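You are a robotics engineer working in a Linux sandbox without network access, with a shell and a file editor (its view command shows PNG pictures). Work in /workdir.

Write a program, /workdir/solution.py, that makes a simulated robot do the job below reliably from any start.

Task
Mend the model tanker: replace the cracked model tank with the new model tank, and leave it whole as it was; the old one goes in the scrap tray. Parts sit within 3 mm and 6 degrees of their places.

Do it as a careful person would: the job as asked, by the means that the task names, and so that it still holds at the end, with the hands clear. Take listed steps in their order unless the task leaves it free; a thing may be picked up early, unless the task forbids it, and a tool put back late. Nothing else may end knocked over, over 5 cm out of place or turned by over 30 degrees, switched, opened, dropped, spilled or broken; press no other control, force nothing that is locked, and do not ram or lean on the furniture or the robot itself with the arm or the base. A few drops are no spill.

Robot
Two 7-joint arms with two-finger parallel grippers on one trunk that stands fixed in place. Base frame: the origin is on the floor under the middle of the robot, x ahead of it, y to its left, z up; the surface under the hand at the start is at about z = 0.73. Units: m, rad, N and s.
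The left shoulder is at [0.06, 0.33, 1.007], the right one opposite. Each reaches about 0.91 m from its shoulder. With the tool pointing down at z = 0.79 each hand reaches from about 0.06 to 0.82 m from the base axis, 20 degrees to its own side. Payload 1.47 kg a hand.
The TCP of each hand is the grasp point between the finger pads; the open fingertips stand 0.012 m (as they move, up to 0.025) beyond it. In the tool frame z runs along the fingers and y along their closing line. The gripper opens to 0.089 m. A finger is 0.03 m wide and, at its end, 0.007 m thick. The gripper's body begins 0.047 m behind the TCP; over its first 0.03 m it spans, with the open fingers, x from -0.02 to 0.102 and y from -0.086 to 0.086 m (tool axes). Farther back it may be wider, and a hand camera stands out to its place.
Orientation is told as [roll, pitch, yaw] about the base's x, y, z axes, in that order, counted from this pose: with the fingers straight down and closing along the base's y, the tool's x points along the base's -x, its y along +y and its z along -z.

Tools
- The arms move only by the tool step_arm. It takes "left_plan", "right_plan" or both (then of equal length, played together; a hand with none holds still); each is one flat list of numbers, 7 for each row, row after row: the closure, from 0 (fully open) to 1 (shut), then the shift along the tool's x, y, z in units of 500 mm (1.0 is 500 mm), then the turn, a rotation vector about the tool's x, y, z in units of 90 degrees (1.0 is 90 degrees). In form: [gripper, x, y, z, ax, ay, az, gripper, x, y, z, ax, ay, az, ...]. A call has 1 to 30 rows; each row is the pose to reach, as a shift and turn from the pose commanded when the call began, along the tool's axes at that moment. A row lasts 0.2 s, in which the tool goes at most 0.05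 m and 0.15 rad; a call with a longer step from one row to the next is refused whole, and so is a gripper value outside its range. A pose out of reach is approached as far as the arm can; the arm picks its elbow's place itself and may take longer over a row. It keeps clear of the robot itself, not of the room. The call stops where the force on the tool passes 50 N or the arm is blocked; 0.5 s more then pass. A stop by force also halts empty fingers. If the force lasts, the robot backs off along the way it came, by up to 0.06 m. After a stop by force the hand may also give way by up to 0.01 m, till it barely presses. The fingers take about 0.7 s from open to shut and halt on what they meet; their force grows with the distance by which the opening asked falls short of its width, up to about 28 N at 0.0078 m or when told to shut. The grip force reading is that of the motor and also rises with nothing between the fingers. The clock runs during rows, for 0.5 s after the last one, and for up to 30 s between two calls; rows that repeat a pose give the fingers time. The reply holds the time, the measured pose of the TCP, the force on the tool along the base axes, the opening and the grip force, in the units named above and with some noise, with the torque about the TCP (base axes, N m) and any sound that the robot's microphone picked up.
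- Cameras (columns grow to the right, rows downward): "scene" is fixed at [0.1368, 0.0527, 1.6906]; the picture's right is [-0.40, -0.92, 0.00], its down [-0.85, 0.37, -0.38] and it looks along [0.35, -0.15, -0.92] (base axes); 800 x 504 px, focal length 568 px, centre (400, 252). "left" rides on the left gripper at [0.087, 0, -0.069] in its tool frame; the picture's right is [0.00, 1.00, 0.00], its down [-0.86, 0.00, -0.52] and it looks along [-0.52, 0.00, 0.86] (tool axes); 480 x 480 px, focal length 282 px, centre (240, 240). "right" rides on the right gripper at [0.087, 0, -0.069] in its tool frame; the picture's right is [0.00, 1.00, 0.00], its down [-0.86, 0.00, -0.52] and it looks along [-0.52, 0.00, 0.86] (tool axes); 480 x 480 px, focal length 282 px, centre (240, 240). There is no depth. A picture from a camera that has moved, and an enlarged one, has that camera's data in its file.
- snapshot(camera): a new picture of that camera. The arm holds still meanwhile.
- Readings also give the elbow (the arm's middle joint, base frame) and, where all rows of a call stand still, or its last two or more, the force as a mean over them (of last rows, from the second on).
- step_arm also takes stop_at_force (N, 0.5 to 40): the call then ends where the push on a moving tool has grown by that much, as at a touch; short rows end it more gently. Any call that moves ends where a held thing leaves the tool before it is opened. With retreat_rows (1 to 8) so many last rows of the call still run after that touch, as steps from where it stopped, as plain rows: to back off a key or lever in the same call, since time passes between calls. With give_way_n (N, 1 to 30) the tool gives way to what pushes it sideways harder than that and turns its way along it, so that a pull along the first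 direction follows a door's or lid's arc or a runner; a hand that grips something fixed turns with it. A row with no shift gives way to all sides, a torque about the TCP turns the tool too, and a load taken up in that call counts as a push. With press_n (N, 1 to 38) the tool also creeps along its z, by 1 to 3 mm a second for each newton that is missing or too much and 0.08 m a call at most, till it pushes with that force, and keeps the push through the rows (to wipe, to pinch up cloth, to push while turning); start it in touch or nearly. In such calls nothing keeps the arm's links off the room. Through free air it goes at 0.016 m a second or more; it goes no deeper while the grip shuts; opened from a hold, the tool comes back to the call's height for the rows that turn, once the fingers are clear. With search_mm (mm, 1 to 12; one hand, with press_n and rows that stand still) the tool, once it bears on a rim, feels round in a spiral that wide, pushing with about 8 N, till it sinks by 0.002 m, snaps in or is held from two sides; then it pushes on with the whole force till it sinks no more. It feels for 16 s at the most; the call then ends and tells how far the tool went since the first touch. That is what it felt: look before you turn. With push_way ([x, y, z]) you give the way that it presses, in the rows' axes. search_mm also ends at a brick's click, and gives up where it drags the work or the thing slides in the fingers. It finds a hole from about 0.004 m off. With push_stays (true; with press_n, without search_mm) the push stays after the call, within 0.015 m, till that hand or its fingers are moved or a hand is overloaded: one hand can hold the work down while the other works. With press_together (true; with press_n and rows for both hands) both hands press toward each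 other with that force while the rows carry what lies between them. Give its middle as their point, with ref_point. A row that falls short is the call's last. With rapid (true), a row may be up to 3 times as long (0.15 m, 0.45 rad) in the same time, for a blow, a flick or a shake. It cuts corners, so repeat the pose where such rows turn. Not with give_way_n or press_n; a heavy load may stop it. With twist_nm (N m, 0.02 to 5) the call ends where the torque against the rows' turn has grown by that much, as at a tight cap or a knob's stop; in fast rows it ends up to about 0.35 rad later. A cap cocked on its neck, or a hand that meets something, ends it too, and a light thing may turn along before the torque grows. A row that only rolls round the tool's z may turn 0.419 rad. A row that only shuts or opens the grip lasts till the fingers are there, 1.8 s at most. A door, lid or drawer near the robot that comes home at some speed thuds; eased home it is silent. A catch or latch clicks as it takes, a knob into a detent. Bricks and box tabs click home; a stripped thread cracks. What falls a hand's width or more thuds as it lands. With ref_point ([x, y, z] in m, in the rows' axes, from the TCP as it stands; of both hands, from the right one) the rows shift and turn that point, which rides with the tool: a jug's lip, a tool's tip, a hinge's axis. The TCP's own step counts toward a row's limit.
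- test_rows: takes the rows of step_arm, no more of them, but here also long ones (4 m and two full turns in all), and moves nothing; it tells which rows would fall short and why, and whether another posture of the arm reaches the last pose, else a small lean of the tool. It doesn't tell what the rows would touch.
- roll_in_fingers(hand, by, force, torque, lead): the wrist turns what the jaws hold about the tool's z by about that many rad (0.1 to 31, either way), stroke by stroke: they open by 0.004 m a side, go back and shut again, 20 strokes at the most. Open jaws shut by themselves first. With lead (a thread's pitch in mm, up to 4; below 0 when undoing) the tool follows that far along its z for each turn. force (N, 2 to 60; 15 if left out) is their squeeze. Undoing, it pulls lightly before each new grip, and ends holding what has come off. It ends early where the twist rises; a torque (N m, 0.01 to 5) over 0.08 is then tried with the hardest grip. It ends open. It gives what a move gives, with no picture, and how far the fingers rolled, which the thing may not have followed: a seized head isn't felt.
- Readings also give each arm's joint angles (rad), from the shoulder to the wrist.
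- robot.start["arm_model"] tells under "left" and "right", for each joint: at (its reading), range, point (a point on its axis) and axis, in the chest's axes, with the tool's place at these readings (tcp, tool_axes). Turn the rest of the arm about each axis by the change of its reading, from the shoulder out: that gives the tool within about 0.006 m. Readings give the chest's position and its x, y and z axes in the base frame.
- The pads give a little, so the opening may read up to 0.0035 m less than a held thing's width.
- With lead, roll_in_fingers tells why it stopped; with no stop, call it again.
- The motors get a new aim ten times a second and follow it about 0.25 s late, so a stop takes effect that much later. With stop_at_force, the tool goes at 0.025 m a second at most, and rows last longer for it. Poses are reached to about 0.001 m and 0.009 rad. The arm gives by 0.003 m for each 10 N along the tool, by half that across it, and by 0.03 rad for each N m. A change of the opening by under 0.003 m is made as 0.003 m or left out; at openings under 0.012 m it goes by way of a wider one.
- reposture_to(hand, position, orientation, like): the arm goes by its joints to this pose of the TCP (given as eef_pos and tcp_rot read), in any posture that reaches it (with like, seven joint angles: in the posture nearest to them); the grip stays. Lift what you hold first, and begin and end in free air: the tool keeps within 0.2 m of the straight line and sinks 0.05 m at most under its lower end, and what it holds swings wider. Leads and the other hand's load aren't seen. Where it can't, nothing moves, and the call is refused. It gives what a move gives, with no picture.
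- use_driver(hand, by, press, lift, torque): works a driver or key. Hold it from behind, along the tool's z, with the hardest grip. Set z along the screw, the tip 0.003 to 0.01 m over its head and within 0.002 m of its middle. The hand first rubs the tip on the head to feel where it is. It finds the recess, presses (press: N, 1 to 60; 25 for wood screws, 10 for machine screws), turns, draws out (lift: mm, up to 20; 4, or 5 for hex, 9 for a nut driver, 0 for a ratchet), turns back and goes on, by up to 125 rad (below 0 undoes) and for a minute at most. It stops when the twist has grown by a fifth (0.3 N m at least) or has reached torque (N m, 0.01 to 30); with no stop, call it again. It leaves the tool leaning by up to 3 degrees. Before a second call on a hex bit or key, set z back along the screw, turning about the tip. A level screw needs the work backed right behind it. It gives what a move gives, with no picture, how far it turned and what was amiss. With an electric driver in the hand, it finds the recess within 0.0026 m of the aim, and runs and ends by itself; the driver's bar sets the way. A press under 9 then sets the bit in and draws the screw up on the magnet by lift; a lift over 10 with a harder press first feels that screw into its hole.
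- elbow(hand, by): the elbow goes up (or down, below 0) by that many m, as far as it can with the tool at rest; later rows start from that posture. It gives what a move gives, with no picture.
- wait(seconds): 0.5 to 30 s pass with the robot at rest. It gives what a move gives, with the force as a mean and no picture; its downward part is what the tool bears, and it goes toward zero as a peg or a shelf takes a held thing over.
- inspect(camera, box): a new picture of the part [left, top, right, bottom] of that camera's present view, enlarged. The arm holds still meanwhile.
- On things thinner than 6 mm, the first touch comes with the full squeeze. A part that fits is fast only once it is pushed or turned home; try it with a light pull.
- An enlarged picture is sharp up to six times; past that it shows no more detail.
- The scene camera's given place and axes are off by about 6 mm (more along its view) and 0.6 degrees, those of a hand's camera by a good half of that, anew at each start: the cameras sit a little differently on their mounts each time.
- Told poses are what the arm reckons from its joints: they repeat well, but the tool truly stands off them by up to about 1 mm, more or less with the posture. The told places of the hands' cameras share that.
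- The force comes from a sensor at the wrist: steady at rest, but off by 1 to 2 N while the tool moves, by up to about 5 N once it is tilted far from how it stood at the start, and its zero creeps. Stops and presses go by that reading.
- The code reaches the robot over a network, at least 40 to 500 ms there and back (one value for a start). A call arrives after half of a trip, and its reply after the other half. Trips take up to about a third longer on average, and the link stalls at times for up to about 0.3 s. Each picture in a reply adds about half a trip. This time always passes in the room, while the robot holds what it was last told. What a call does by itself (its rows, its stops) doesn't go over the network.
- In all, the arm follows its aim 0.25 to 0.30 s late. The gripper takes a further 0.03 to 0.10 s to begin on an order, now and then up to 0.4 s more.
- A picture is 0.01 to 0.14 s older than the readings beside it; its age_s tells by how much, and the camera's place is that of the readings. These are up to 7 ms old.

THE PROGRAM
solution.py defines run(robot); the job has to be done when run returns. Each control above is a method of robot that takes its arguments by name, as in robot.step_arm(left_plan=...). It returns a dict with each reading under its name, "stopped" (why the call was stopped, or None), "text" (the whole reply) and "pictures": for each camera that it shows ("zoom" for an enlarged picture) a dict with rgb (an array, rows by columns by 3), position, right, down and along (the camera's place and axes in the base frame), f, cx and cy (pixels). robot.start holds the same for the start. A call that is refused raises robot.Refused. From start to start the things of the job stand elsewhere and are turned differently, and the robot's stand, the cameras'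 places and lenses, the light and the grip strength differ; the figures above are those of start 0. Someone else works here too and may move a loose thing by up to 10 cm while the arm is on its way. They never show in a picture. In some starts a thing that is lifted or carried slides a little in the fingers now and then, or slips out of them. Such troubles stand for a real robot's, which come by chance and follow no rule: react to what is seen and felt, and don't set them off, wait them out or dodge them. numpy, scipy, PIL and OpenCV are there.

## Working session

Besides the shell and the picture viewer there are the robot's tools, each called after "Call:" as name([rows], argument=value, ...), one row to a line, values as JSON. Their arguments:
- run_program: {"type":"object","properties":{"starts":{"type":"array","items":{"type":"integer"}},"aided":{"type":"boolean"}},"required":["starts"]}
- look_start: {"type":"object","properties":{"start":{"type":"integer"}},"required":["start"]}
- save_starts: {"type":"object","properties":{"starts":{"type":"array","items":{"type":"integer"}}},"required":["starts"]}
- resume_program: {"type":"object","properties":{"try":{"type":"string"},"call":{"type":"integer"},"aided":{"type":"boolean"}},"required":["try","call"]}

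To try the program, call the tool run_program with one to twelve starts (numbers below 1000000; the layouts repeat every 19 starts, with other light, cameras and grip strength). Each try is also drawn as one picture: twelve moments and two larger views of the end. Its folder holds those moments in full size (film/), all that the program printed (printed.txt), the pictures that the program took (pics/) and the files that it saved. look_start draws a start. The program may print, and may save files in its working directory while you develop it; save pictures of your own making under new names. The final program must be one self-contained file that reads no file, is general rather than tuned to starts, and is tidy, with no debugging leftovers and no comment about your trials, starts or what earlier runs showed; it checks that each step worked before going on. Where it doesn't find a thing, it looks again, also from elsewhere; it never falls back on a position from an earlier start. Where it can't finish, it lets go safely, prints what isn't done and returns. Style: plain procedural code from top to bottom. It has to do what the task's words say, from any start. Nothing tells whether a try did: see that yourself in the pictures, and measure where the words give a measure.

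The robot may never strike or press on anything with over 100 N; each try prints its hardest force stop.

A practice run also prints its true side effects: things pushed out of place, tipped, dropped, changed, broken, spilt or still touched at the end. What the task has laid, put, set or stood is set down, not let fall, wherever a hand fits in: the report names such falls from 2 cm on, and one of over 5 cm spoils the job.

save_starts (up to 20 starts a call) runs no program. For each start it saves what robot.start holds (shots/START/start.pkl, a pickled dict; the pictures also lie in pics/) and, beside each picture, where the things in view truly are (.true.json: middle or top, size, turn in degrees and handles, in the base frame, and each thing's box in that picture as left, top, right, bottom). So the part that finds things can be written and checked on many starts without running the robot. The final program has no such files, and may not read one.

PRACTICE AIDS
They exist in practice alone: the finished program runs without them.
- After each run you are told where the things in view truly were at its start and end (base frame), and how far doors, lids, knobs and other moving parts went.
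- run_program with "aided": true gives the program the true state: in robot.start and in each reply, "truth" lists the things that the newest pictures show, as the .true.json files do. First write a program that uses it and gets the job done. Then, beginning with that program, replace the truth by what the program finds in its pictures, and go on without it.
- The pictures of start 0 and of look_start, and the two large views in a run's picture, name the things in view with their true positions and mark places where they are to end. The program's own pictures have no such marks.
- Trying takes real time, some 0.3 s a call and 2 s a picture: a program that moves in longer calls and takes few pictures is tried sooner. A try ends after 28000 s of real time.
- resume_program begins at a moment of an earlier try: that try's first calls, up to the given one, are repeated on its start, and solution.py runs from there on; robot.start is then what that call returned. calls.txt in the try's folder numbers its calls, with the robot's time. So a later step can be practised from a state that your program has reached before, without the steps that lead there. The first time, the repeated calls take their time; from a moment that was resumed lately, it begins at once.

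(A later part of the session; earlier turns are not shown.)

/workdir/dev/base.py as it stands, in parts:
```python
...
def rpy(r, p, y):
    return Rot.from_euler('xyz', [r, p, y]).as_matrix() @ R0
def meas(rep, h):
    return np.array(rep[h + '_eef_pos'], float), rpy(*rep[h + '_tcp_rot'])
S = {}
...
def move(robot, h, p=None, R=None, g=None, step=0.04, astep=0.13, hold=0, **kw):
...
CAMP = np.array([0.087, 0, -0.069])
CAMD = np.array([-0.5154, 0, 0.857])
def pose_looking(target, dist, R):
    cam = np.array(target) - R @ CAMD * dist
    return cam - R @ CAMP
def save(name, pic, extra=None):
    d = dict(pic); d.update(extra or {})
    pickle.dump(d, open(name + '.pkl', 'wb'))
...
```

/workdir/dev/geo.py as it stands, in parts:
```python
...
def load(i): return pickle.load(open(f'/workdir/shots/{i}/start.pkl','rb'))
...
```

```bash
cd /workdir; ls runs/004_start13 | tr '\n' ' '; grep -E "^(right to|reposture|clock)" runs/004_start13/printed.txt | sed 's/stopped stopped in row.*got/STOP/; s/stopped None//' | cut -c1-170 | head -70
cat > dev/montp.py <<'EOF'
import sys, pickle, numpy as np
from PIL import Image, ImageDraw
out, cols, d = sys.argv[1], int(sys.argv[2]), sys.argv[3]
ims = []
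for f in sys.argv[4:]:
    im = Image.fromarray(pickle.load(open(f'{d}/{f}.pkl', 'rb'))['rgb']); ImageDraw.Draw(im).text((3, 3), f, fill=(0, 255, 255)); ims.append(im)
w = max(i.width for i in ims); h = max(i.height for i in ims)
rows = (len(ims) + cols - 1) // cols
M = Image.new('RGB', (w * cols, h * rows))
for k, i in enumerate(ims): M.paste(i, ((k % cols) * w, (k // cols) * h))
M.save(out); print(M.size)
EOF
python3 dev/montp.py v/a.png 3 runs/004_start13 emptytop_1 emptytop_2 emptytop_3 s0up_0 s0up_1 tup_1 ladshut_0 tabove_0 s1shut_0
```

```text
above_0.pkl above_1.pkl calls.txt empty_0.pkl empty_1.pkl emptytop_0.pkl emptytop_1.pkl emptytop_2.pkl emptytop_3.pkl film film.png fing0_0.pkl fing0_1.pkl fing0_2.pkl fing0_3.pkl fing100_0.pkl fing100_1.pkl fing100_2.pkl fing100_3.pkl fing30_0.pkl fing30_1.pkl fing30_2.pkl fing30_3.pkl fing68_0.pkl fing68_1.pkl fing68_2.pkl fing68_3.pkl ladopen_0.pkl ladopen_1.pkl ladshut_0.pkl ladshut_1.pkl ladup_0.pkl ladup_1.pkl pics printed.txt s0above_0.pkl s0above_1.pkl s0shut_0.pkl s0shut_1.pkl s0up_0.pkl s0up_1.pkl s1above_0.pkl s1above_1.pkl s1shut_0.pkl s1shut_1.pkl s1up_0.pkl s1up_1.pkl solution.py tabove_0.pkl tabove_1.pkl tray_0.pkl tray_1.pkl tshut_0.pkl tshut_1.pkl tup_0.pkl tup_1.pkl reposture left [-0.18 -0.71  0.    2.41  0.    1.44 -2.32] 1.6458311363992905e-13 [-0.202, -0.707, 0.012, 2.407, 0.009, 1.445, -2.335] [0.3303, 0.3802, 1.0497] [0.002, 0.
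reposture right [ 0.57 -0.16  0.    2.12 -0.    1.18 -0.98] 1.7056856979403351e-12 [0.576, -0.159, -0.007, 2.119, -0.003, 1.183, -0.983] [0.42, -0.0999, 0.9995] [-0.002, 
right to [ 0.42 -0.1   0.78] err mm [-0.3 -0.1  0.2] rot [-0.002  0.     0.002] F [0.2, -0.2, 0.1] open 0.0889 gf 0.1  t 7.4
right to [ 0.42  -0.1    0.745] err mm [ 0.3 -0.1  6.2] rot [-0.002  0.     0.002] F [-0.2, -0.4, 1.8] open 0.0889 gf 0.4 STOP t 11.2
clock: 11.2 [0.4203, -0.1001, 0.7512]
right to [ 0.42 -0.1   0.78] err mm [-0.8 -0.2 -0.4] rot [-0.002  0.     0.002] F [-0.5, 0.2, -0.3] open 0.0889 gf 0.1  t 12.1
right to [ 0.42 -0.1   0.78] err mm [-0.7  0.2 -0.3] rot [-0.002  0.     0.002] F [-0.2, 0.1, -0.5] open 0.0619 gf 0.1  t 14.2
right to [ 0.42  -0.1    0.745] err mm [ 0.5  0.2 14.5] rot [-0.002  0.     0.002] F [-0.2, -0.6, 1.9] open 0.0619 gf 0.6 STOP t 17.5
clock: 17.5 [0.4205, -0.0998, 0.7595]
right to [ 0.42 -0.1   0.78] err mm [-1.7 -0.4 -0.1] rot [ 0.005 -0.003 -0.007] F [0.2, 0.0, 0.4] open 0.0619 gf 0.1  t 18.4
right to [ 0.42 -0.1   0.78] err mm [-1.4 -0.2  0.1] rot [ 0.005 -0.003 -0.007] F [0.0, 0.0, -0.1] open 0.0281 gf 0.0  t 20.4
right to [ 0.42  -0.1    0.745] err mm [-0.6  0.  18.9] rot [ 0.005 -0.002 -0.007] F [0.0, -0.1, 0.4] open 0.0281 gf 0.1 STOP t 23.4
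clock: 23.4 [0.4194, -0.1, 0.7639]
right to [ 0.42 -0.1   0.78] err mm [-0.5 -0.4 -0.4] rot [-0.002  0.     0.002] F [-0.3, -0.1, 0.0] open 0.0281 gf 0.0  t 24.3
right to [ 0.42 -0.1   0.78] err mm [-0.3 -0.4 -0.6] rot [-0.002  0.002  0.002] F [-0.2, -0.1, -0.2] open 0.0 gf 22.6  t 26.1
right to [ 0.42  -0.1    0.745] err mm [ 0.6  0.3 18.1] rot [-0.002  0.002  0.002] F [-1.3, -1.1, 3.7] open 0.0 gf 23.2 STOP t 29.4
clock: 29.4 [0.4206, -0.0997, 0.7631]
right to [ 0.42 -0.1   0.78] err mm [-0.8 -1.1 -0.4] rot [-0.002  0.     0.002] F [0.0, 0.1, -0.4] open 0.0 gf 22.7  t 30.3
right to [ 0.42 -0.1   0.92] err mm [-1.1 -0.4  0.4] rot [ 0.005 -0.002  0.002] F [0.3, 0.2, 0.1] open 0.0491 gf 0.0  t 31.8
right to [ 0.542 -0.032  0.92 ] err mm [-0.7 -1.  -0.3] rot [ 0.004 -0.     0.002] F [-0.4, 0.2, -0.2] open 0.0489 gf 0.1  t 33.5
right to [ 0.542 -0.032  0.862] err mm [-0.7 -0.6 -0.1] rot [ 0.004 -0.     0.002] F [-0.3, -0.1, 0.0] open 0.0489 gf 0.2  t 37.1
right to [ 0.542 -0.032  0.862] err mm [-0.4 -0.6  0.1] rot [ 0.003 -0.002  0.003] F [0.6, 0.0, 0.1] open 0.0281 gf 28.1  t 38.8
clock: 38.8
right to [ 0.542 -0.032  0.875] err mm [-0.9 -0.4 -0.4] rot [ 0.003 -0.002  0.002] F [-0.4, 0.0, -0.1] open 0.0281 gf 27.8  t 42.1
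right to [ 0.542 -0.032  0.92 ] err mm [-1.2 -0.8 -0.9] rot [ 0.003 -0.     0.002] F [-0.4, 0.2, -0.2] open 0.0281 gf 27.8  t 43.2
right to [ 0.41 -0.18  0.92] err mm [-0.4  0.4  0. ] rot [ 0.003 -0.     0.002] F [-0.5, -0.4, -0.3] open 0.0281 gf 28.2  t 46.3
right to [ 0.41 -0.18  0.78] err mm [-0.6 -0.3  0.1] rot [ 0.003 -0.     0.002] F [-0.5, 0.1, 0.0] open 0.0281 gf 27.7  t 47.8
right to [ 0.41  -0.18   0.755] err mm [0.6 0.1 9. ] rot [0.    0.    0.001] F [0.1, 0.2, 0.6] open 0.0281 gf 28.0 STOP t 50.4
right to [ 0.4106 -0.1799  0.764 ] err mm [-1.3 -0.3 -1.2] rot [0. 0. 0.] F [0.1, -0.1, 0.3] open 0.0489 gf 0.1  t 52.4
right to [ 0.41 -0.18  0.92] err mm [-1.6 -0.3 -0.2] rot [ 0.002 -0.002  0.001] F [-0.1, -0.3, -0.2] open 0.0889 gf 0.0  t 53.9
right to [0.5426 0.004  0.92  ] err mm [-1.3 -1.  -0.9] rot [0.    0.    0.001] F [-0.3, -0.2, -0.3] open 0.0889 gf 0.1  t 56.6
right to [0.5426 0.004  0.832 ] err mm [-1.4 -0.8 -0.8] rot [0.    0.    0.001] F [-0.3, -0.1, -0.2] open 0.0889 gf 0.0  t 62.2
right to [0.5426 0.004  0.832 ] err mm [-0.  -1.3 -0.1] rot [-0.    -0.002  0.   ] F [2.3, -0.8, -0.1] open 0.0624 gf 27.4  t 64.1
right to [0.5426 0.004  0.834 ] err mm [-0.5 -1.3 -2. ] rot [-0.    -0.004  0.   ] F [3.0, -0.1, -2.9] open 0.0624 gf 27.2  t 66.2
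right to [0.5426 0.004  0.836 ] err mm [-1.4 -0.8 -0.6] rot [-0.    -0.002  0.   ] F [-0.2, -0.6, -0.3] open 0.0624 gf 27.8  t 67.7
right to [0.5426 0.004  0.84  ] err mm [-1.1 -0.6 -0.7] rot [-0.    -0.002  0.   ] F [-0.1, -0.1, -0.1] open 0.0624 gf 27.6  t 69.4
right to [0.5426 0.004  0.92  ] err mm [-1.4 -0.9 -0.5] rot [0. 0. 0.] F [-0.1, -0.6, -0.3] open 0.0624 gf 28.1  t 71.1
right to [ 0.42 -0.03  0.92] err mm [-1.2 -0.6 -0.9] rot [ 0.002 -0.001  0.   ] F [0.1, -0.1, -0.1] open 0.0624 gf 27.4  t 73.3
right to [ 0.42 -0.03  0.8 ] err mm [-0.9 -0.5 -0.1] rot [-0.    -0.001  0.   ] F [-0.3, -0.3, 0.4] open 0.0624 gf 27.9  t 74.6
right to [ 0.42  -0.03   0.775] err mm [-0.8 -0.5 11.7] rot [-0.    -0.001  0.   ] F [-0.3, -0.2, 0.8] open 0.0624 gf 28.2 STOP t 76.7
right to [ 0.4192 -0.0305  0.7867] err mm [-0.1  0.  -0.1] rot [0.    0.001 0.   ] F [-0.2, -0.3, 0.2] open 0.0889 gf 0.0  t 77.8
right to [ 0.42 -0.03  0.92] err mm [-1.   0.  -0.5] rot [ 0.002 -0.001  0.   ] F [-0.1, -0.4, 0.4] open 0.0889 gf 0.0  t 79.3
right to [ 0.5414 -0.068   0.92  ] err mm [ 0.2 -0.3 -0.1] rot [0.002 0.002 0.   ] F [-0.2, -0.2, 0.3] open 0.0889 gf 0.0  t 80.9
right to [ 0.5414 -0.068   0.832 ] err mm [-0.2 -0.1 -0.6] rot [0. 0. 0.] F [-0.3, -0.1, 0.3] open 0.0889 gf 0.0  t 85.6
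right to [ 0.5414 -0.068   0.832 ] err mm [-0.3 -0.1 -0.5] rot [0. 0. 0.] F [-0.3, -0.2, 0.3] open 0.0624 gf 27.5  t 87.5
right to [ 0.5414 -0.068   0.834 ] err mm [-0.5 -0.1 -2.1] rot [0. 0. 0.] F [-0.2, 0.4, -3.9] open 0.0624 gf 28.0  t 89.6
right to [ 0.5414 -0.068   0.836 ] err mm [ 0.5 -0.  -0.3] rot [0. 0. 0.] F [-0.2, -0.1, -0.2] open 0.0624 gf 27.9  t 91.1
right to [ 0.5414 -0.068   0.84  ] err mm [ 0.3 -0.  -0.5] rot [0. 0. 0.] F [-0.1, -0.2, 0.0] open 0.0624 gf 27.4  t 92.9
right to [ 0.5414 -0.068   0.92  ] err mm [-0.9 -0.  -0.2] rot [0. 0. 0.] F [0.2, -0.2, 0.0] open 0.0624 gf 27.7  t 94.6
right to [0.42 0.09 0.92] err mm [ 0.4  0.1 -0.2] rot [ 0.     0.    -0.002] F [0.1, -0.4, 0.1] open 0.0624 gf 28.0  t 96.8
right to [0.42 0.09 0.8 ] err mm [0.2 0.  0.5] rot [-0.    -0.001  0.   ] F [-0.1, -0.3, 0.3] open 0.0624 gf 27.8  t 98.2
right to [0.42  0.09  0.775] err mm [-0.2 -0.1 11.1] rot [0. 0. 0.] F [-0.2, -0.1, 0.3] open 0.0624 gf 27.3 STOP t 100.3
right to [0.4198 0.0899 0.7861] err mm [0. 0. 0.] rot [0. 0. 0.] F [-0.2, -0.4, 0.0] open 0.0889 gf 0.0  t 101.7
right to [0.42 0.09 0.92] err mm [-0.4 -0.4 -0.7] rot [0.    0.002 0.   ] F [0.0, -0.5, -0.3] open 0.0889 gf 0.1  t 103.2
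right to [ 0.542 -0.032  0.92 ] err mm [ 0.3 -0.2 -0.1] rot [ 0.002 -0.     0.   ] F [0.0, -0.5, 0.0] open 0.0889 gf 0.0  t 105.1
right to [ 0.542 -0.032  0.822] err mm [-0.2 -0.3 -0.2] rot [0. 0. 0.] F [0.2, -0.3, 0.3] open 0.0889 gf 0.1  t 110.2
right to [ 0.542 -0.032  0.822] err mm [-0.2 -0.1  0.2] rot [0. 0. 0.] F [0.1, -0.5, 0.8] open 0.0541 gf 27.6  t 112.1
right to [ 0.542 -0.032  0.824] err mm [-0.4 -0.1 -0.4] rot [0. 0. 0.] F [-0.1, -0.3, 0.3] open 0.0541 gf 27.6  t 114.1
right to [ 0.542 -0.032  0.826] err mm [-0.5 -0.4 -0.7] rot [0. 0. 0.] F [0.1, -0.3, -0.2] open 0.0541 gf 27.0  t 115.7
right to [ 0.542 -0.032  0.83 ] err mm [-0.5 -0.1 -0.5] rot [0. 0. 0.] F [0.0, -0.6, -0.4] open 0.0541 gf 27.9  t 117.4
right to [ 0.542 -0.032  0.92 ] err mm [-0.1 -0.5  0.1] rot [0.002 0.002 0.   ] F [-0.2, -0.9, -0.5] open 0.0541 gf 27.5  t 119.1
right to [ 0.51  -0.303  0.92 ] err mm [-0.6 -0.7 -0.5] rot [ 0.002 -0.     0.   ] F [0.0, 0.0, -0.6] open 0.0541 gf 28.3  t 121.8
right to [ 0.51  -0.303  0.8  ] err mm [-0.9  0.1 -0.6] rot [0.002 0.002 0.   ] F [-0.1, -0.5, -0.4] open 0.0541 gf 27.5  t 123.7
right to [ 0.51  -0.303  0.77 ] err mm [-0.4  0.  11.1] rot [ 0.002 -0.     0.   ] F [-0.1, -0.5, -0.2] open 0.0541 gf 27.5 STOP t 126.1
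right to [ 0.5096 -0.303   0.7811] err mm [0. 0. 0.] rot [0. 0. 0.] F [0.0, -0.3, 0.1] open 0.0757 gf 0.0  t 127.3
right to [ 0.51  -0.303  0.95 ] err mm [-0.7  0.2  0.7] rot [ 0.002 -0.     0.   ] F [-0.5, -0.5, -0.1] open 0.0757 gf 0.3  t 129.2
right to [ 0.542 -0.032  0.92 ] err mm [ 0.3  0.8 -0.6] rot [-0.002  0.     0.   ] F [-0.2, -0.3, -0.4] open 0.0884 gf 0.2  t 131.3
right to [ 0.5413 -0.0708  0.9061] err mm [ 1.2 -0.5  0. ] rot [-0.    -0.003 -0.003] F [0.1, -0.4, 0.0] open 0.0884 gf 0.1  t 133.8
(1440, 1440)
```

View /workdir/v/a.png

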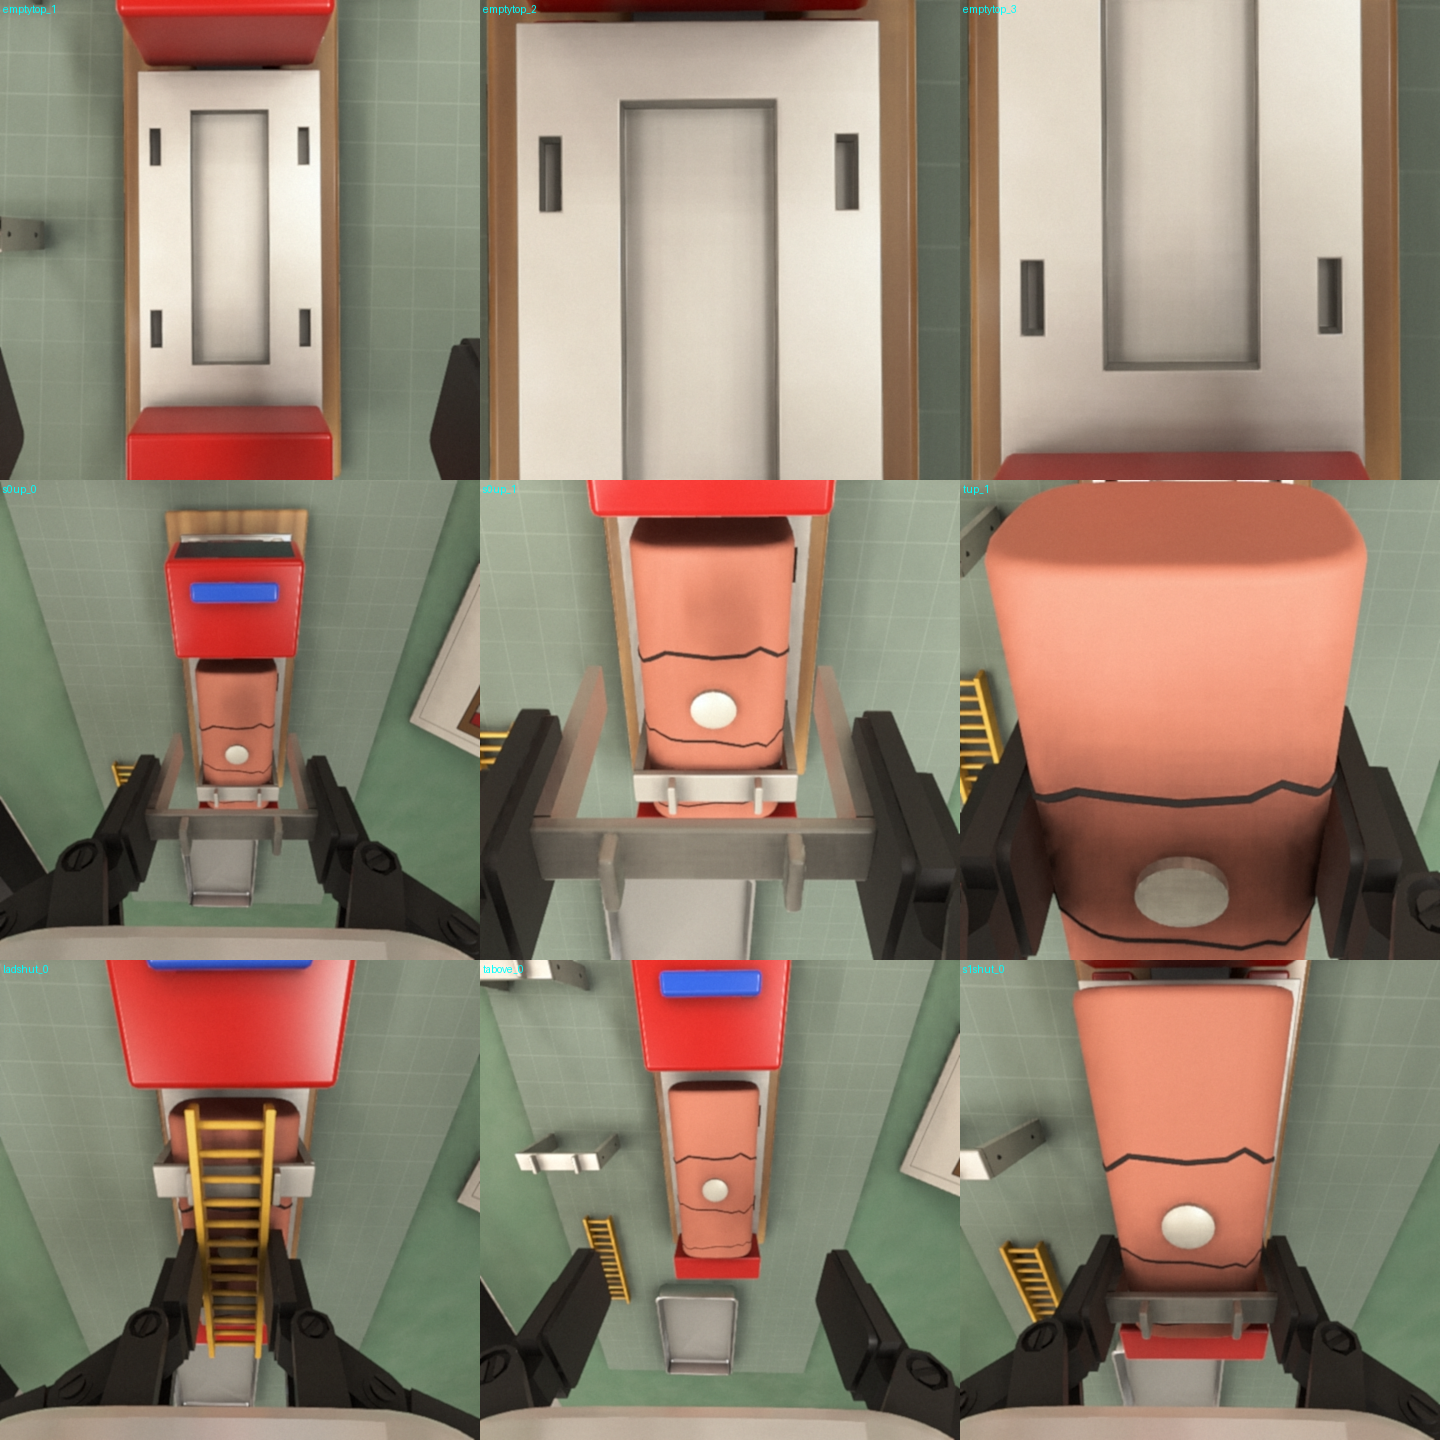

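```bash
cd /workdir; tail -3 runs/004_start13/calls.txt; cat dev/base.py > solution.py; cat >> solution.py <<'EOF'
def zbox(robot, h, target, size):
    p, R = meas(S['rep'], h)
    cam = p + R @ CAMP
    al = R @ CAMD; ri = R @ np.array([0, 1.0, 0]); dn = np.cross(al, ri)
    d = np.array(target) - cam
    u, v = 240 + 282.1 * d @ ri / (d @ al), 240 + 282.1 * d @ dn / (d @ al)
    s = int(min(240, max(40, 282.1 * size / 2 / (d @ al))))
    u = int(np.clip(u, s, 480 - s)); v = int(np.clip(v, s, 480 - s))
    return [u - s, v - s, u + s, v + s]
def shot(robot, h, tag, target, size):
    rep = S['rep']
    ex = dict(tcp=meas(rep, h), opening=rep[h + '_opening'])
    save(tag, robot.inspect(camera=h, box=zbox(robot, h, target, size))['pictures']['zoom'], ex)
def run(robot):
    print(robot.start.keys())
    h = 'right'
    S['rep'] = robot.wait(seconds=0.5)
    for a in ('left', 'right'):
        p, R = meas(S['rep'], a); S[a] = dict(p=p, R=R, g=0.0)
    ch = np.array([0.542, -0.015, 0.79]); st = np.array([0.419, -0.03, 0.769]); ld = np.array([0.41, -0.179, 0.744]); tr = np.array([0.51, -0.303, 0.755])
    k = 0
    def view(tg, pitch, yaw, dist, shots):
        nonlocal k
        R = rpy(0, pitch, yaw)
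        p = pose_looking(tg, dist, R)
        p0 = S[h]['p']
        move(robot, h, [p0[0], p0[1], max(p0[2], 0.93)])
        move(robot, h, [p[0], p[1], max(p[2], 0.93)], R)
        move(robot, h, p, R, hold=2)
        for j, (t, s) in enumerate(shots):
            shot(robot, h, f'v{k:02d}_{j}', t, s)
        k += 1
    A = [(ch, 0.3), (ch + [0, 0.07, 0.01], 0.14), (ch + [0, -0.06, 0], 0.14)]
    view(ch, 0.54, -1.58, 0.28, A)
    view(ch, 0.0, -1.58, 0.28, A)
    view(ch, -0.35, -1.58, 0.28, A)
    view(ch, 1.0, -1.58, 0.28, A)
    view(ch, 0.0, -0.7, 0.28, A + [(st, 0.1)])
    view(ch, -0.45, -0.2, 0.28, A)
    view(ch, 0.0, -2.4, 0.28, A + [(st, 0.1)])
    view(st, 0.54, -1.58, 0.25, [(st, 0.1), (ld, 0.16)])
    view(st, 0.0, -1.58, 0.25, [(st, 0.1), (ld, 0.16)])
    view(st, -0.5, -1.58, 0.25, [(st, 0.1), (ld, 0.16)])
    view(st, -0.4, -2.6, 0.3, [(st, 0.1), (ld, 0.16)])
    view(ld, 0.54, -1.58, 0.22, [(ld, 0.16), (tr, 0.22)])
    view(tr, 0.54, -1.58, 0.25, [(tr, 0.22), (ld, 0.16)])
    view(tr, -0.3, -1.58, 0.25, [(tr, 0.22)])
    view(tr, -0.3, -0.6, 0.25, [(tr, 0.22), (ld, 0.16)])
    move(robot, h, [0.42, -0.25, 1.0], rpy(0, 0, -1.58))
    h = 'left'
    nt = np.array([0.52, 0.2, 0.765]); rs = np.array([0.665, 0.21, 0.745])
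    view(nt, 0.54, 1.06, 0.22, [(nt, 0.15), (rs, 0.12)])
    view(nt, 0.0, 1.06, 0.22, [(nt, 0.15), (rs, 0.12)])
    view(nt, -0.65, 1.06, 0.25, [(nt, 0.1)])
    view(nt, -0.5, 2.63, 0.33, [(nt, 0.15)])
    view(nt, 0.0, 4.2, 0.25, [(nt, 0.15)])
    view(nt, 0.0, 2.0, 0.25, [(nt, 0.15)])
    view(nt, -0.6, 0.2, 0.25, [(nt, 0.15), (rs, 0.12)])
EOF
```

```text
111 134.2 s inspect
112 134.5 s inspect
113 134.7 s inspect
```

Call:
resume_program(try="004_start13", call=113, aided=true)

```text
start 13: the program ran to its end; ended at 260 s after 116 calls; force stops 0; side effects: none; picture: runs/005_start13/film.png
truly, at the start (base frame, m): model tanker chassis middle [0.542, -0.014, 0.79], turned -91.0 degrees; new model tank middle [0.52, 0.2, 0.765], turned 61.0 degrees; tanker ladder middle [0.542, -0.032, 0.842], turned -91.0 degrees; model tank strap middle [0.542, 0.004, 0.814], turned -91.0 degrees; model tank strap middle [0.542, -0.068, 0.814], turned -91.0 degrees; cracked model tank middle [0.542, -0.032, 0.81], turned -91.0 degrees; scrap tin top [0.51, -0.303, 0.743], turned -92.0 degrees; scrap tray middle [0.51, -0.303, 0.751], turned -92.0 degrees; tanker project board middle [0.53, -0.044, 0.739], turned -92.0 degrees
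truly, at the end (base frame, m): model tanker chassis middle [0.542, -0.015, 0.79], turned -90.0 degrees; new model tank middle [0.52, 0.2, 0.765], turned 61.0 degrees; tanker ladder middle [0.41, -0.179, 0.744], turned -91.0 degrees; model tank strap middle [0.419, -0.03, 0.769], turned -91.0 degrees; model tank strap middle [0.42, 0.089, 0.769], turned -91.0 degrees; cracked model tank middle [0.51, -0.303, 0.769], turned -91.0 degrees; scrap tray middle [0.51, -0.303, 0.751], turned -92.0 degrees; tanker project board middle [0.53, -0.044, 0.739], turned -92.0 degrees
.     0.002 -0.   ] F [-0.5, -0.2, 1.0] open 0.0889 gf 0.0 stopped None t 226.2
left to [0.5071 0.177  0.93  ] err mm [ 0.5 -0.2  0.7] rot [-0.003 -0.001  0.003] F [0.3, 0.0, -0.1] open 0.0889 gf 0.0 stopped None t 228.1
left to [0.5071 0.177  0.8845] err mm [-0.5  0.4 -0. ] rot [-0.003  0.002  0.003] F [0.4, 0.1, -0.1] open 0.0889 gf 0.0 stopped None t 229.6
left to [0.5071 0.177  0.93  ] err mm [-0.3  0.1 -0.4] rot [-0.004  0.     0.003] F [0.3, 0.0, -0.2] open 0.0889 gf 0.1 stopped None t 231.3
left to [0.4607 0.0943 0.93  ] err mm [0.5 0.1 0.6] rot [ 0.001 -0.004  0.003] F [1.1, 0.1, -0.7] open 0.0889 gf 0.0 stopped None t 233.2
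left to [0.4607 0.0943 0.8553] err mm [-0.3 -0.7 -0. ] rot [ 0.    -0.002  0.002] F [1.4, 0.3, -0.6] open 0.0889 gf 0.0 stopped None t 234.7
left to [0.4607 0.0943 0.93  ] err mm [-0.6  0.5  0.1] rot [-0.001  0.    -0.001] F [1.2, 0.6, -0.9] open 0.0889 gf 0.0 stopped None t 236.1
left to [0.673  0.1141 0.93  ] err mm [-66.8  -5.5  -0.4] rot [ 0.046  0.011 -0.481] F [-0.3, -0.1, 0.2] open 0.0889 gf 0.0 stopped None t 238.9
left to [0.673  0.1141 0.9128] err mm [-66.4  -3.7  -0.7] rot [ 0.046  0.011 -0.481] F [0.0, 0.0, 0.1] open 0.0889 gf 0.1 stopped None t 240.3
left to [0.673  0.1141 0.93  ] err mm [-66.3  -4.7  -0.9] rot [ 0.046  0.011 -0.481] F [-0.1, 0.1, -0.4] open 0.0889 gf 0.1 stopped None t 241.5
left to [0.5405 0.2365 0.93  ] err mm [ 5.3 42.4  7.4] rot [ 0.047  0.012 -0.478] F [0.2, -0.1, -0.1] open 0.0889 gf 0.0 stopped None t 244.8
left to [0.5405 0.2365 0.9102] err mm [ 5.8 43.4  7.7] rot [ 0.049  0.012 -0.482] F [0.0, 0.2, 0.0] open 0.0889 gf 0.0 stopped None t 246.1
left to [0.5405 0.2365 0.93  ] err mm [ 5.2 42.   7.4] rot [ 0.049  0.012 -0.482] F [0.1, 0.2, -0.1] open 0.0889 gf 0.0 stopped None t 247.3
left to [0.5374 0.1619 0.93  ] err mm [-28.8  52.1   4.8] rot [ 0.045  0.018 -0.485] F [0.3, 0.3, -0.1] open 0.0889 gf 0.1 stopped None t 251.4
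left to [0.5374 0.1619 0.9102] err mm [-29.   53.6   4.9] rot [ 0.045  0.017 -0.483] F [0.1, -0.1, 0.0] open 0.0889 gf 0.1 stopped None t 252.8
left to [0.5374 0.1619 0.93  ] err mm [-28.8  52.2   4.6] rot [ 0.046  0.013 -0.483] F [0.3, -0.1, -0.1] open 0.0889 gf 0.0 stopped None t 253.9
left to [0.4058 0.1768 0.93  ] err mm [ -7.4 111.3   8.4] rot [ 0.046  0.017 -0.483] F [1.7, 0.1, -0.1] open 0.0889 gf 0.0 stopped None t 257.7
left to [0.4058 0.1768 0.8612] err mm [ -7.2 114.4   8.5] rot [ 0.046  0.014 -0.479] F [1.8, 0.3, -0.2] open 0.0889 gf 0.0 stopped None t 259.2
```

```bash
cd /workdir; head -1 runs/005_start13/printed.txt; awk '/err mm/' runs/005_start13/printed.txt | grep -vE "err mm \[ ?-?[01]\.[0-9]? +-?[01]\.[0-9]? +-?[01]\.[0-9]? ?\]" | cut -c1-110 | head; python3 dev/montp.py v/a.png 4 runs/005_start13 v01_0 v03_0 v05_0 v06_0 v07_0 v09_0 v10_0 v11_0 v12_0 v14_0 v15_0 v15_1 v17_0 v18_0 v19_0 v21_0
```

```text
dict_keys(['stopped', 'text', 'clock', 'left_eef_pos', 'left_tcp_rot', 'left_wrist_force', 'left_ft_torque', 'left_opening', 'left_grip_force', 'left_joint angles', 'left_elbow', 'right_eef_pos', 'right_tcp_rot', 'right_wrist_force', 'right_ft_torque', 'right_opening', 'right_grip_force', 'right_joint angles', 'right_elbow', 'chest position', 'chest axes', '4.00 times; it has an f, cx and cy of its own', 'truth', 'pictures', 'arm_model'])
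right to [0.543  0.0975 0.9309] err mm [-0.7 -4.4  1.8] rot [0.029 0.008 0.004] F [-0.3, -0.1, -0.4] open 0.08
right to [0.543  0.0975 0.9309] err mm [-0.9 -4.1  1.7] rot [0.027 0.008 0.003] F [-0.1, -0.3, 0.0] open 0.088
right to [0.543  0.0975 0.9309] err mm [-0.9 -4.1  1.7] rot [0.027 0.008 0.003] F [-0.3, -0.3, -0.1] open 0.08
right to [ 0.541  -0.1279  0.9306] err mm [-0.6 -3.8 -4.3] rot [0.028 0.005 0.004] F [-0.3, -0.3, 0.1] open 0.
right to [ 0.541  -0.1279  0.9306] err mm [-0.3 -4.3 -4.7] rot [0.026 0.007 0.004] F [0.2, -0.6, -0.1] open 0.
right to [ 0.541  -0.1279  0.9306] err mm [-0.3 -4.3 -4.7] rot [0.026 0.007 0.004] F [0.2, -0.6, 0.0] open 0.0
right to [0.4982 0.0219 0.961 ] err mm [-0.6 -5.5 -0.5] rot [ 0.03   0.003 -0.002] F [-0.3, -0.5, -0.4] open 0
right to [0.4982 0.0219 0.961 ] err mm [-0.6 -5.7 -0.4] rot [ 0.03   0.002 -0.003] F [0.1, -0.5, -0.3] open 0.
right to [0.4982 0.0219 0.961 ] err mm [-0.6 -5.7 -0.4] rot [ 0.03   0.002 -0.003] F [-0.1, -0.5, -0.3] open 0
right to [0.4185 0.01   0.93  ] err mm [-1.7 -4.9 -0.8] rot [0.028 0.002 0.004] F [-0.4, -0.6, 0.0] open 0.088
(1920, 1920)
```

View /workdir/v/a.png

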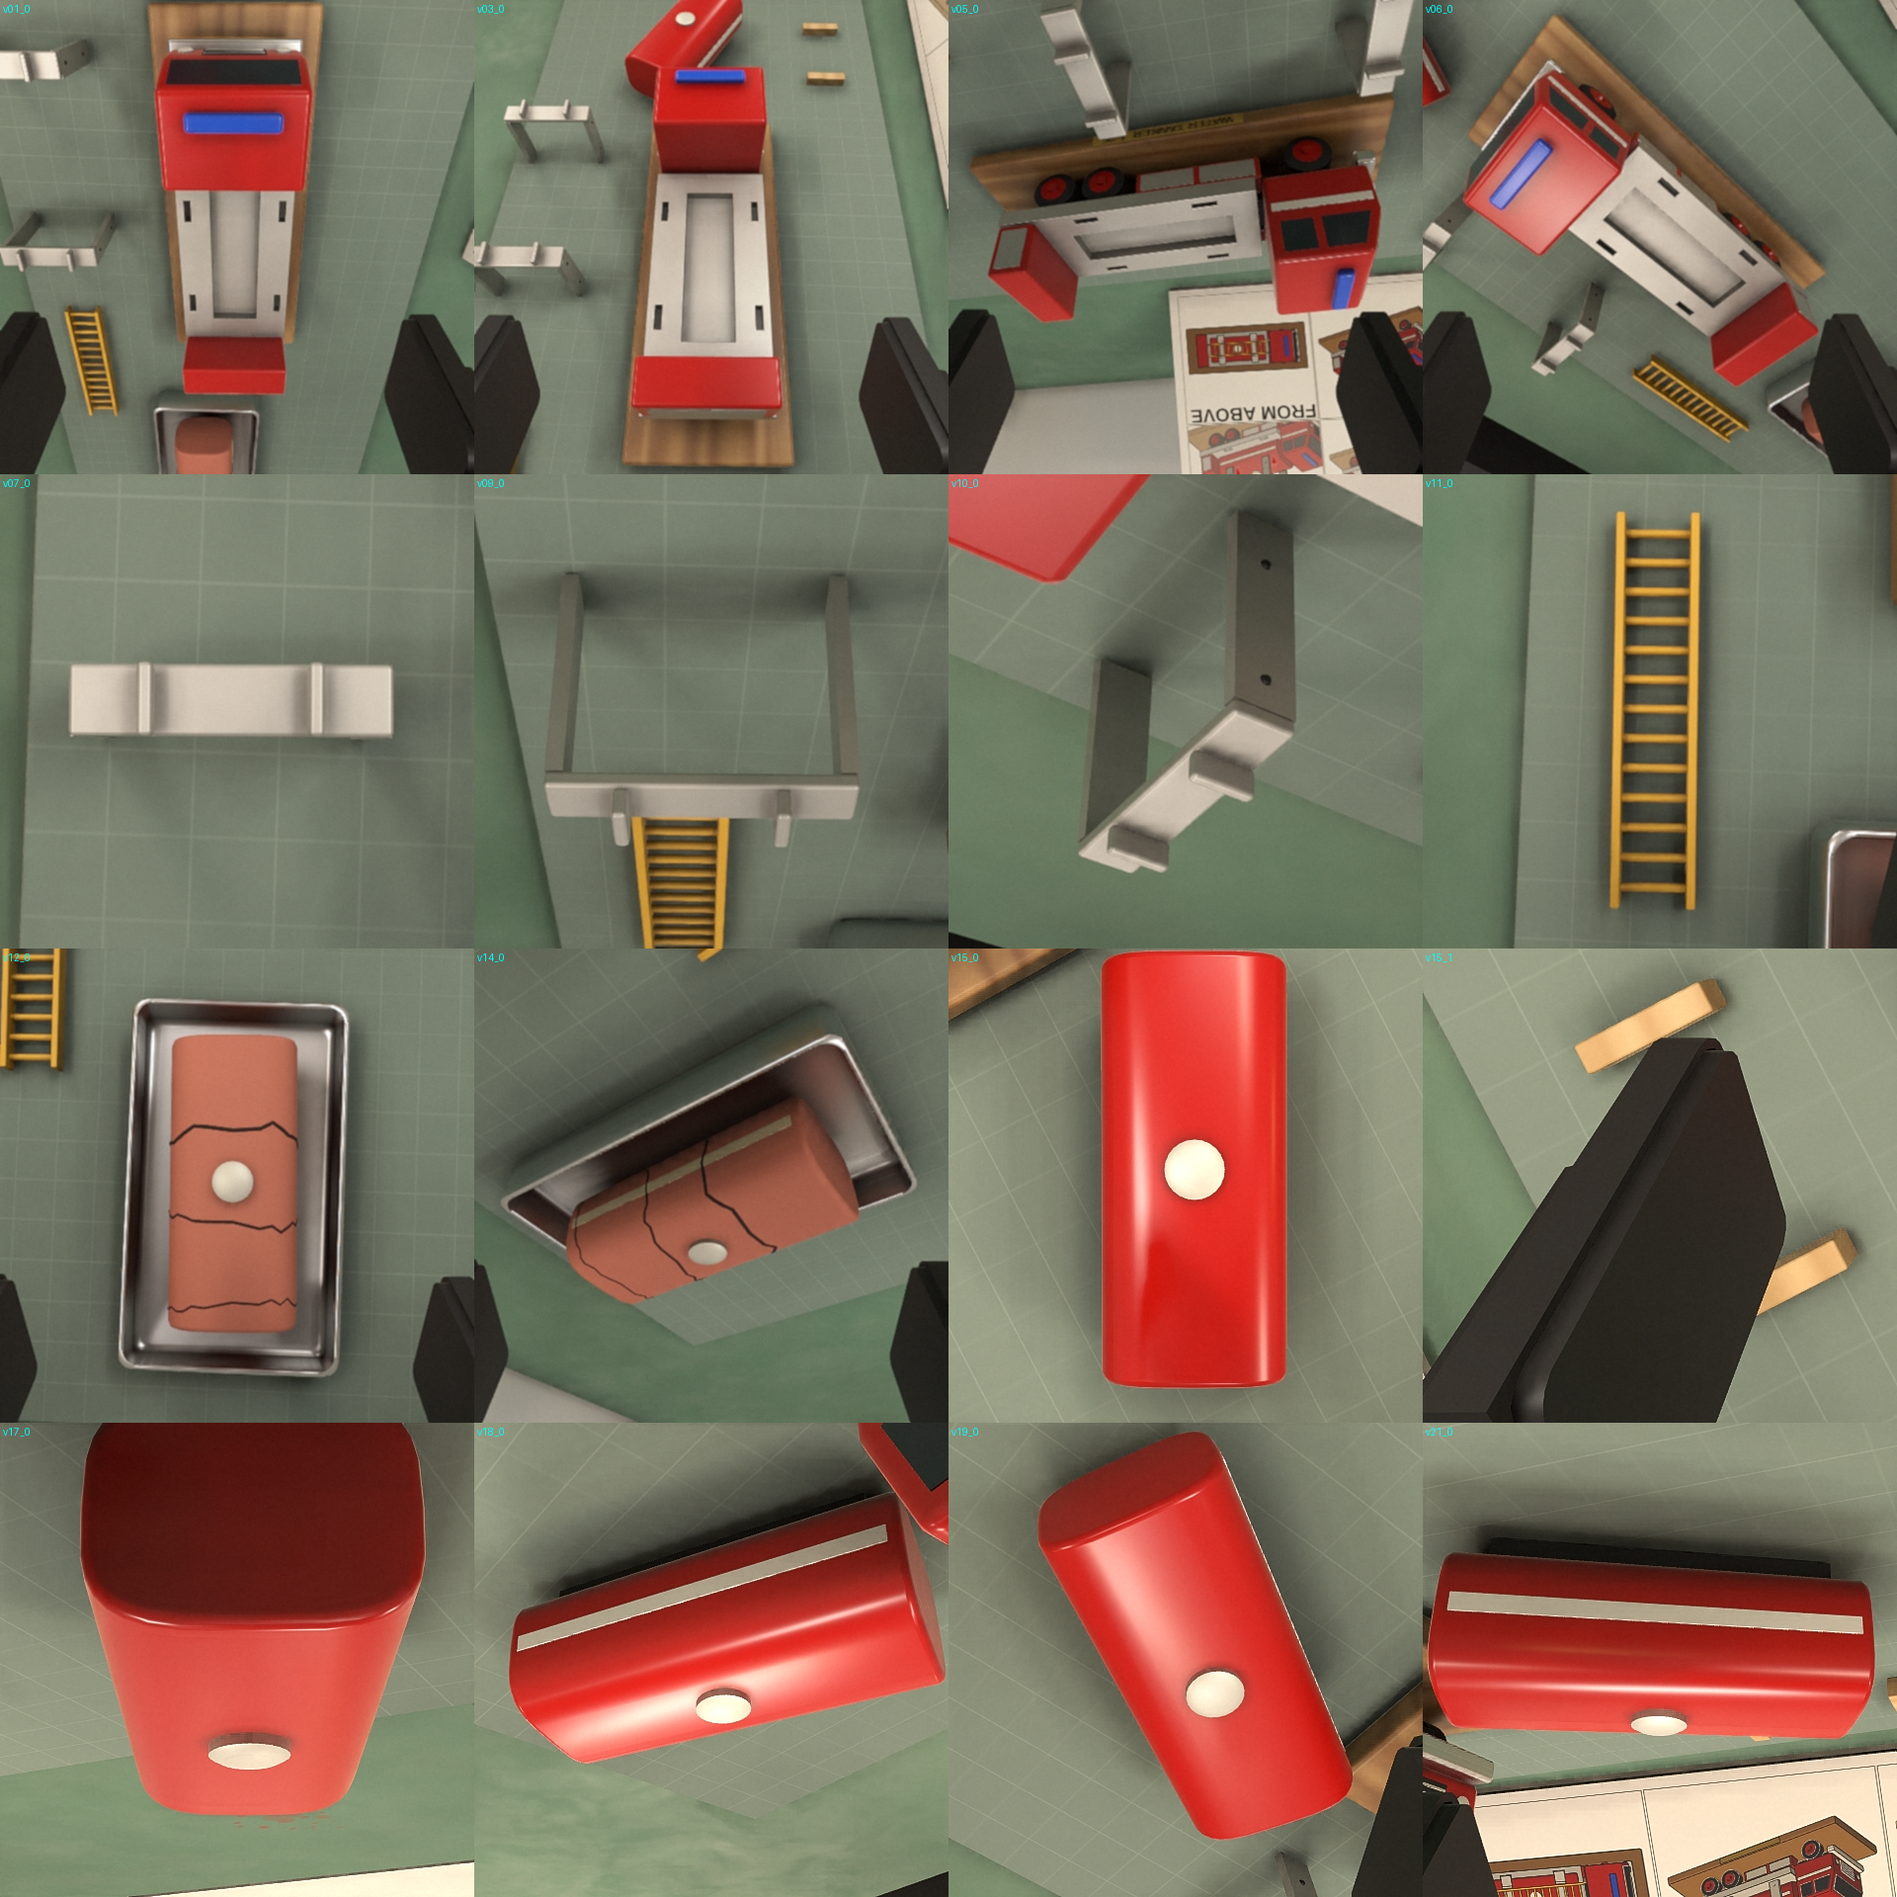

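```bash
cd /workdir; cat > dev/rect.py <<'EOF'
import numpy as np, pickle, cv2
from PIL import Image
def L(f): return pickle.load(open('/workdir/runs/'+f+'.pkl','rb'))
def rect(p,o,eu,ev,ur,vr,res,tick=0.01):
    us=np.arange(ur[0],ur[1],res); vs=np.arange(vr[1],vr[0],-res)
    V,U=np.meshgrid(vs,us,indexing='ij')
    P=np.array(o)+U[...,None]*np.array(eu)+V[...,None]*np.array(ev)-np.array(p['position'])
    w=P@np.array(p['along']); u=P@np.array(p['right'])/w*p['f']+p['cx']; v=P@np.array(p['down'])/w*p['f']+p['cy']
    im=cv2.remap(p['rgb'],(u-.5).astype('f4'),(v-.5).astype('f4'),cv2.INTER_LINEAR)
    for t in np.arange(np.ceil(ur[0]/tick),ur[1]/tick)*tick:
        c=int((t-ur[0])/res); 
        if c<im.shape[1]:
            im[::6,c]=(0,255,255); 
            if round(t/tick)%2==0: cv2.putText(im,'%d'%round(t*1000),(c-10,10),0,0.35,(255,255,0),1)
    for t in np.arange(np.ceil(vr[0]/tick),vr[1]/tick)*tick:
        r=int((vr[1]-t)/res)
        if r<im.shape[0]:
            im[r,::6]=(0,255,255); cv2.putText(im,'%d'%round(t*1000),(0,r),0,0.35,(255,255,0),1)
    return im
if __name__=='__main__':
    yaw=np.radians(-90.3); ex=np.array([np.cos(yaw),np.sin(yaw),0]); ey=np.array([-ex[1],ex[0],0]); ez=np.array([0,0,1.]); o=np.array([0.542,-0.033,0.739])
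    a=rect(L('005_start13/v05_0'),o-ey*0.036,ex,ez,(-0.16,0.12),(-0.01,0.11),0.00025)
    b=rect(L('005_start13/v00_0'),o+ez*0.05,ex,ey,(-0.16,0.12),(-0.055,0.055),0.00025)
    c=rect(L('005_start13/v00_0'),o+ez*0.098,ex,ey,(-0.16,0.12),(-0.055,0.055),0.00025)
    Image.fromarray(np.vstack([a,b,c])).save('/workdir/v/a.png')
EOF
python3 dev/rect.py
```

```text
(no output)
```

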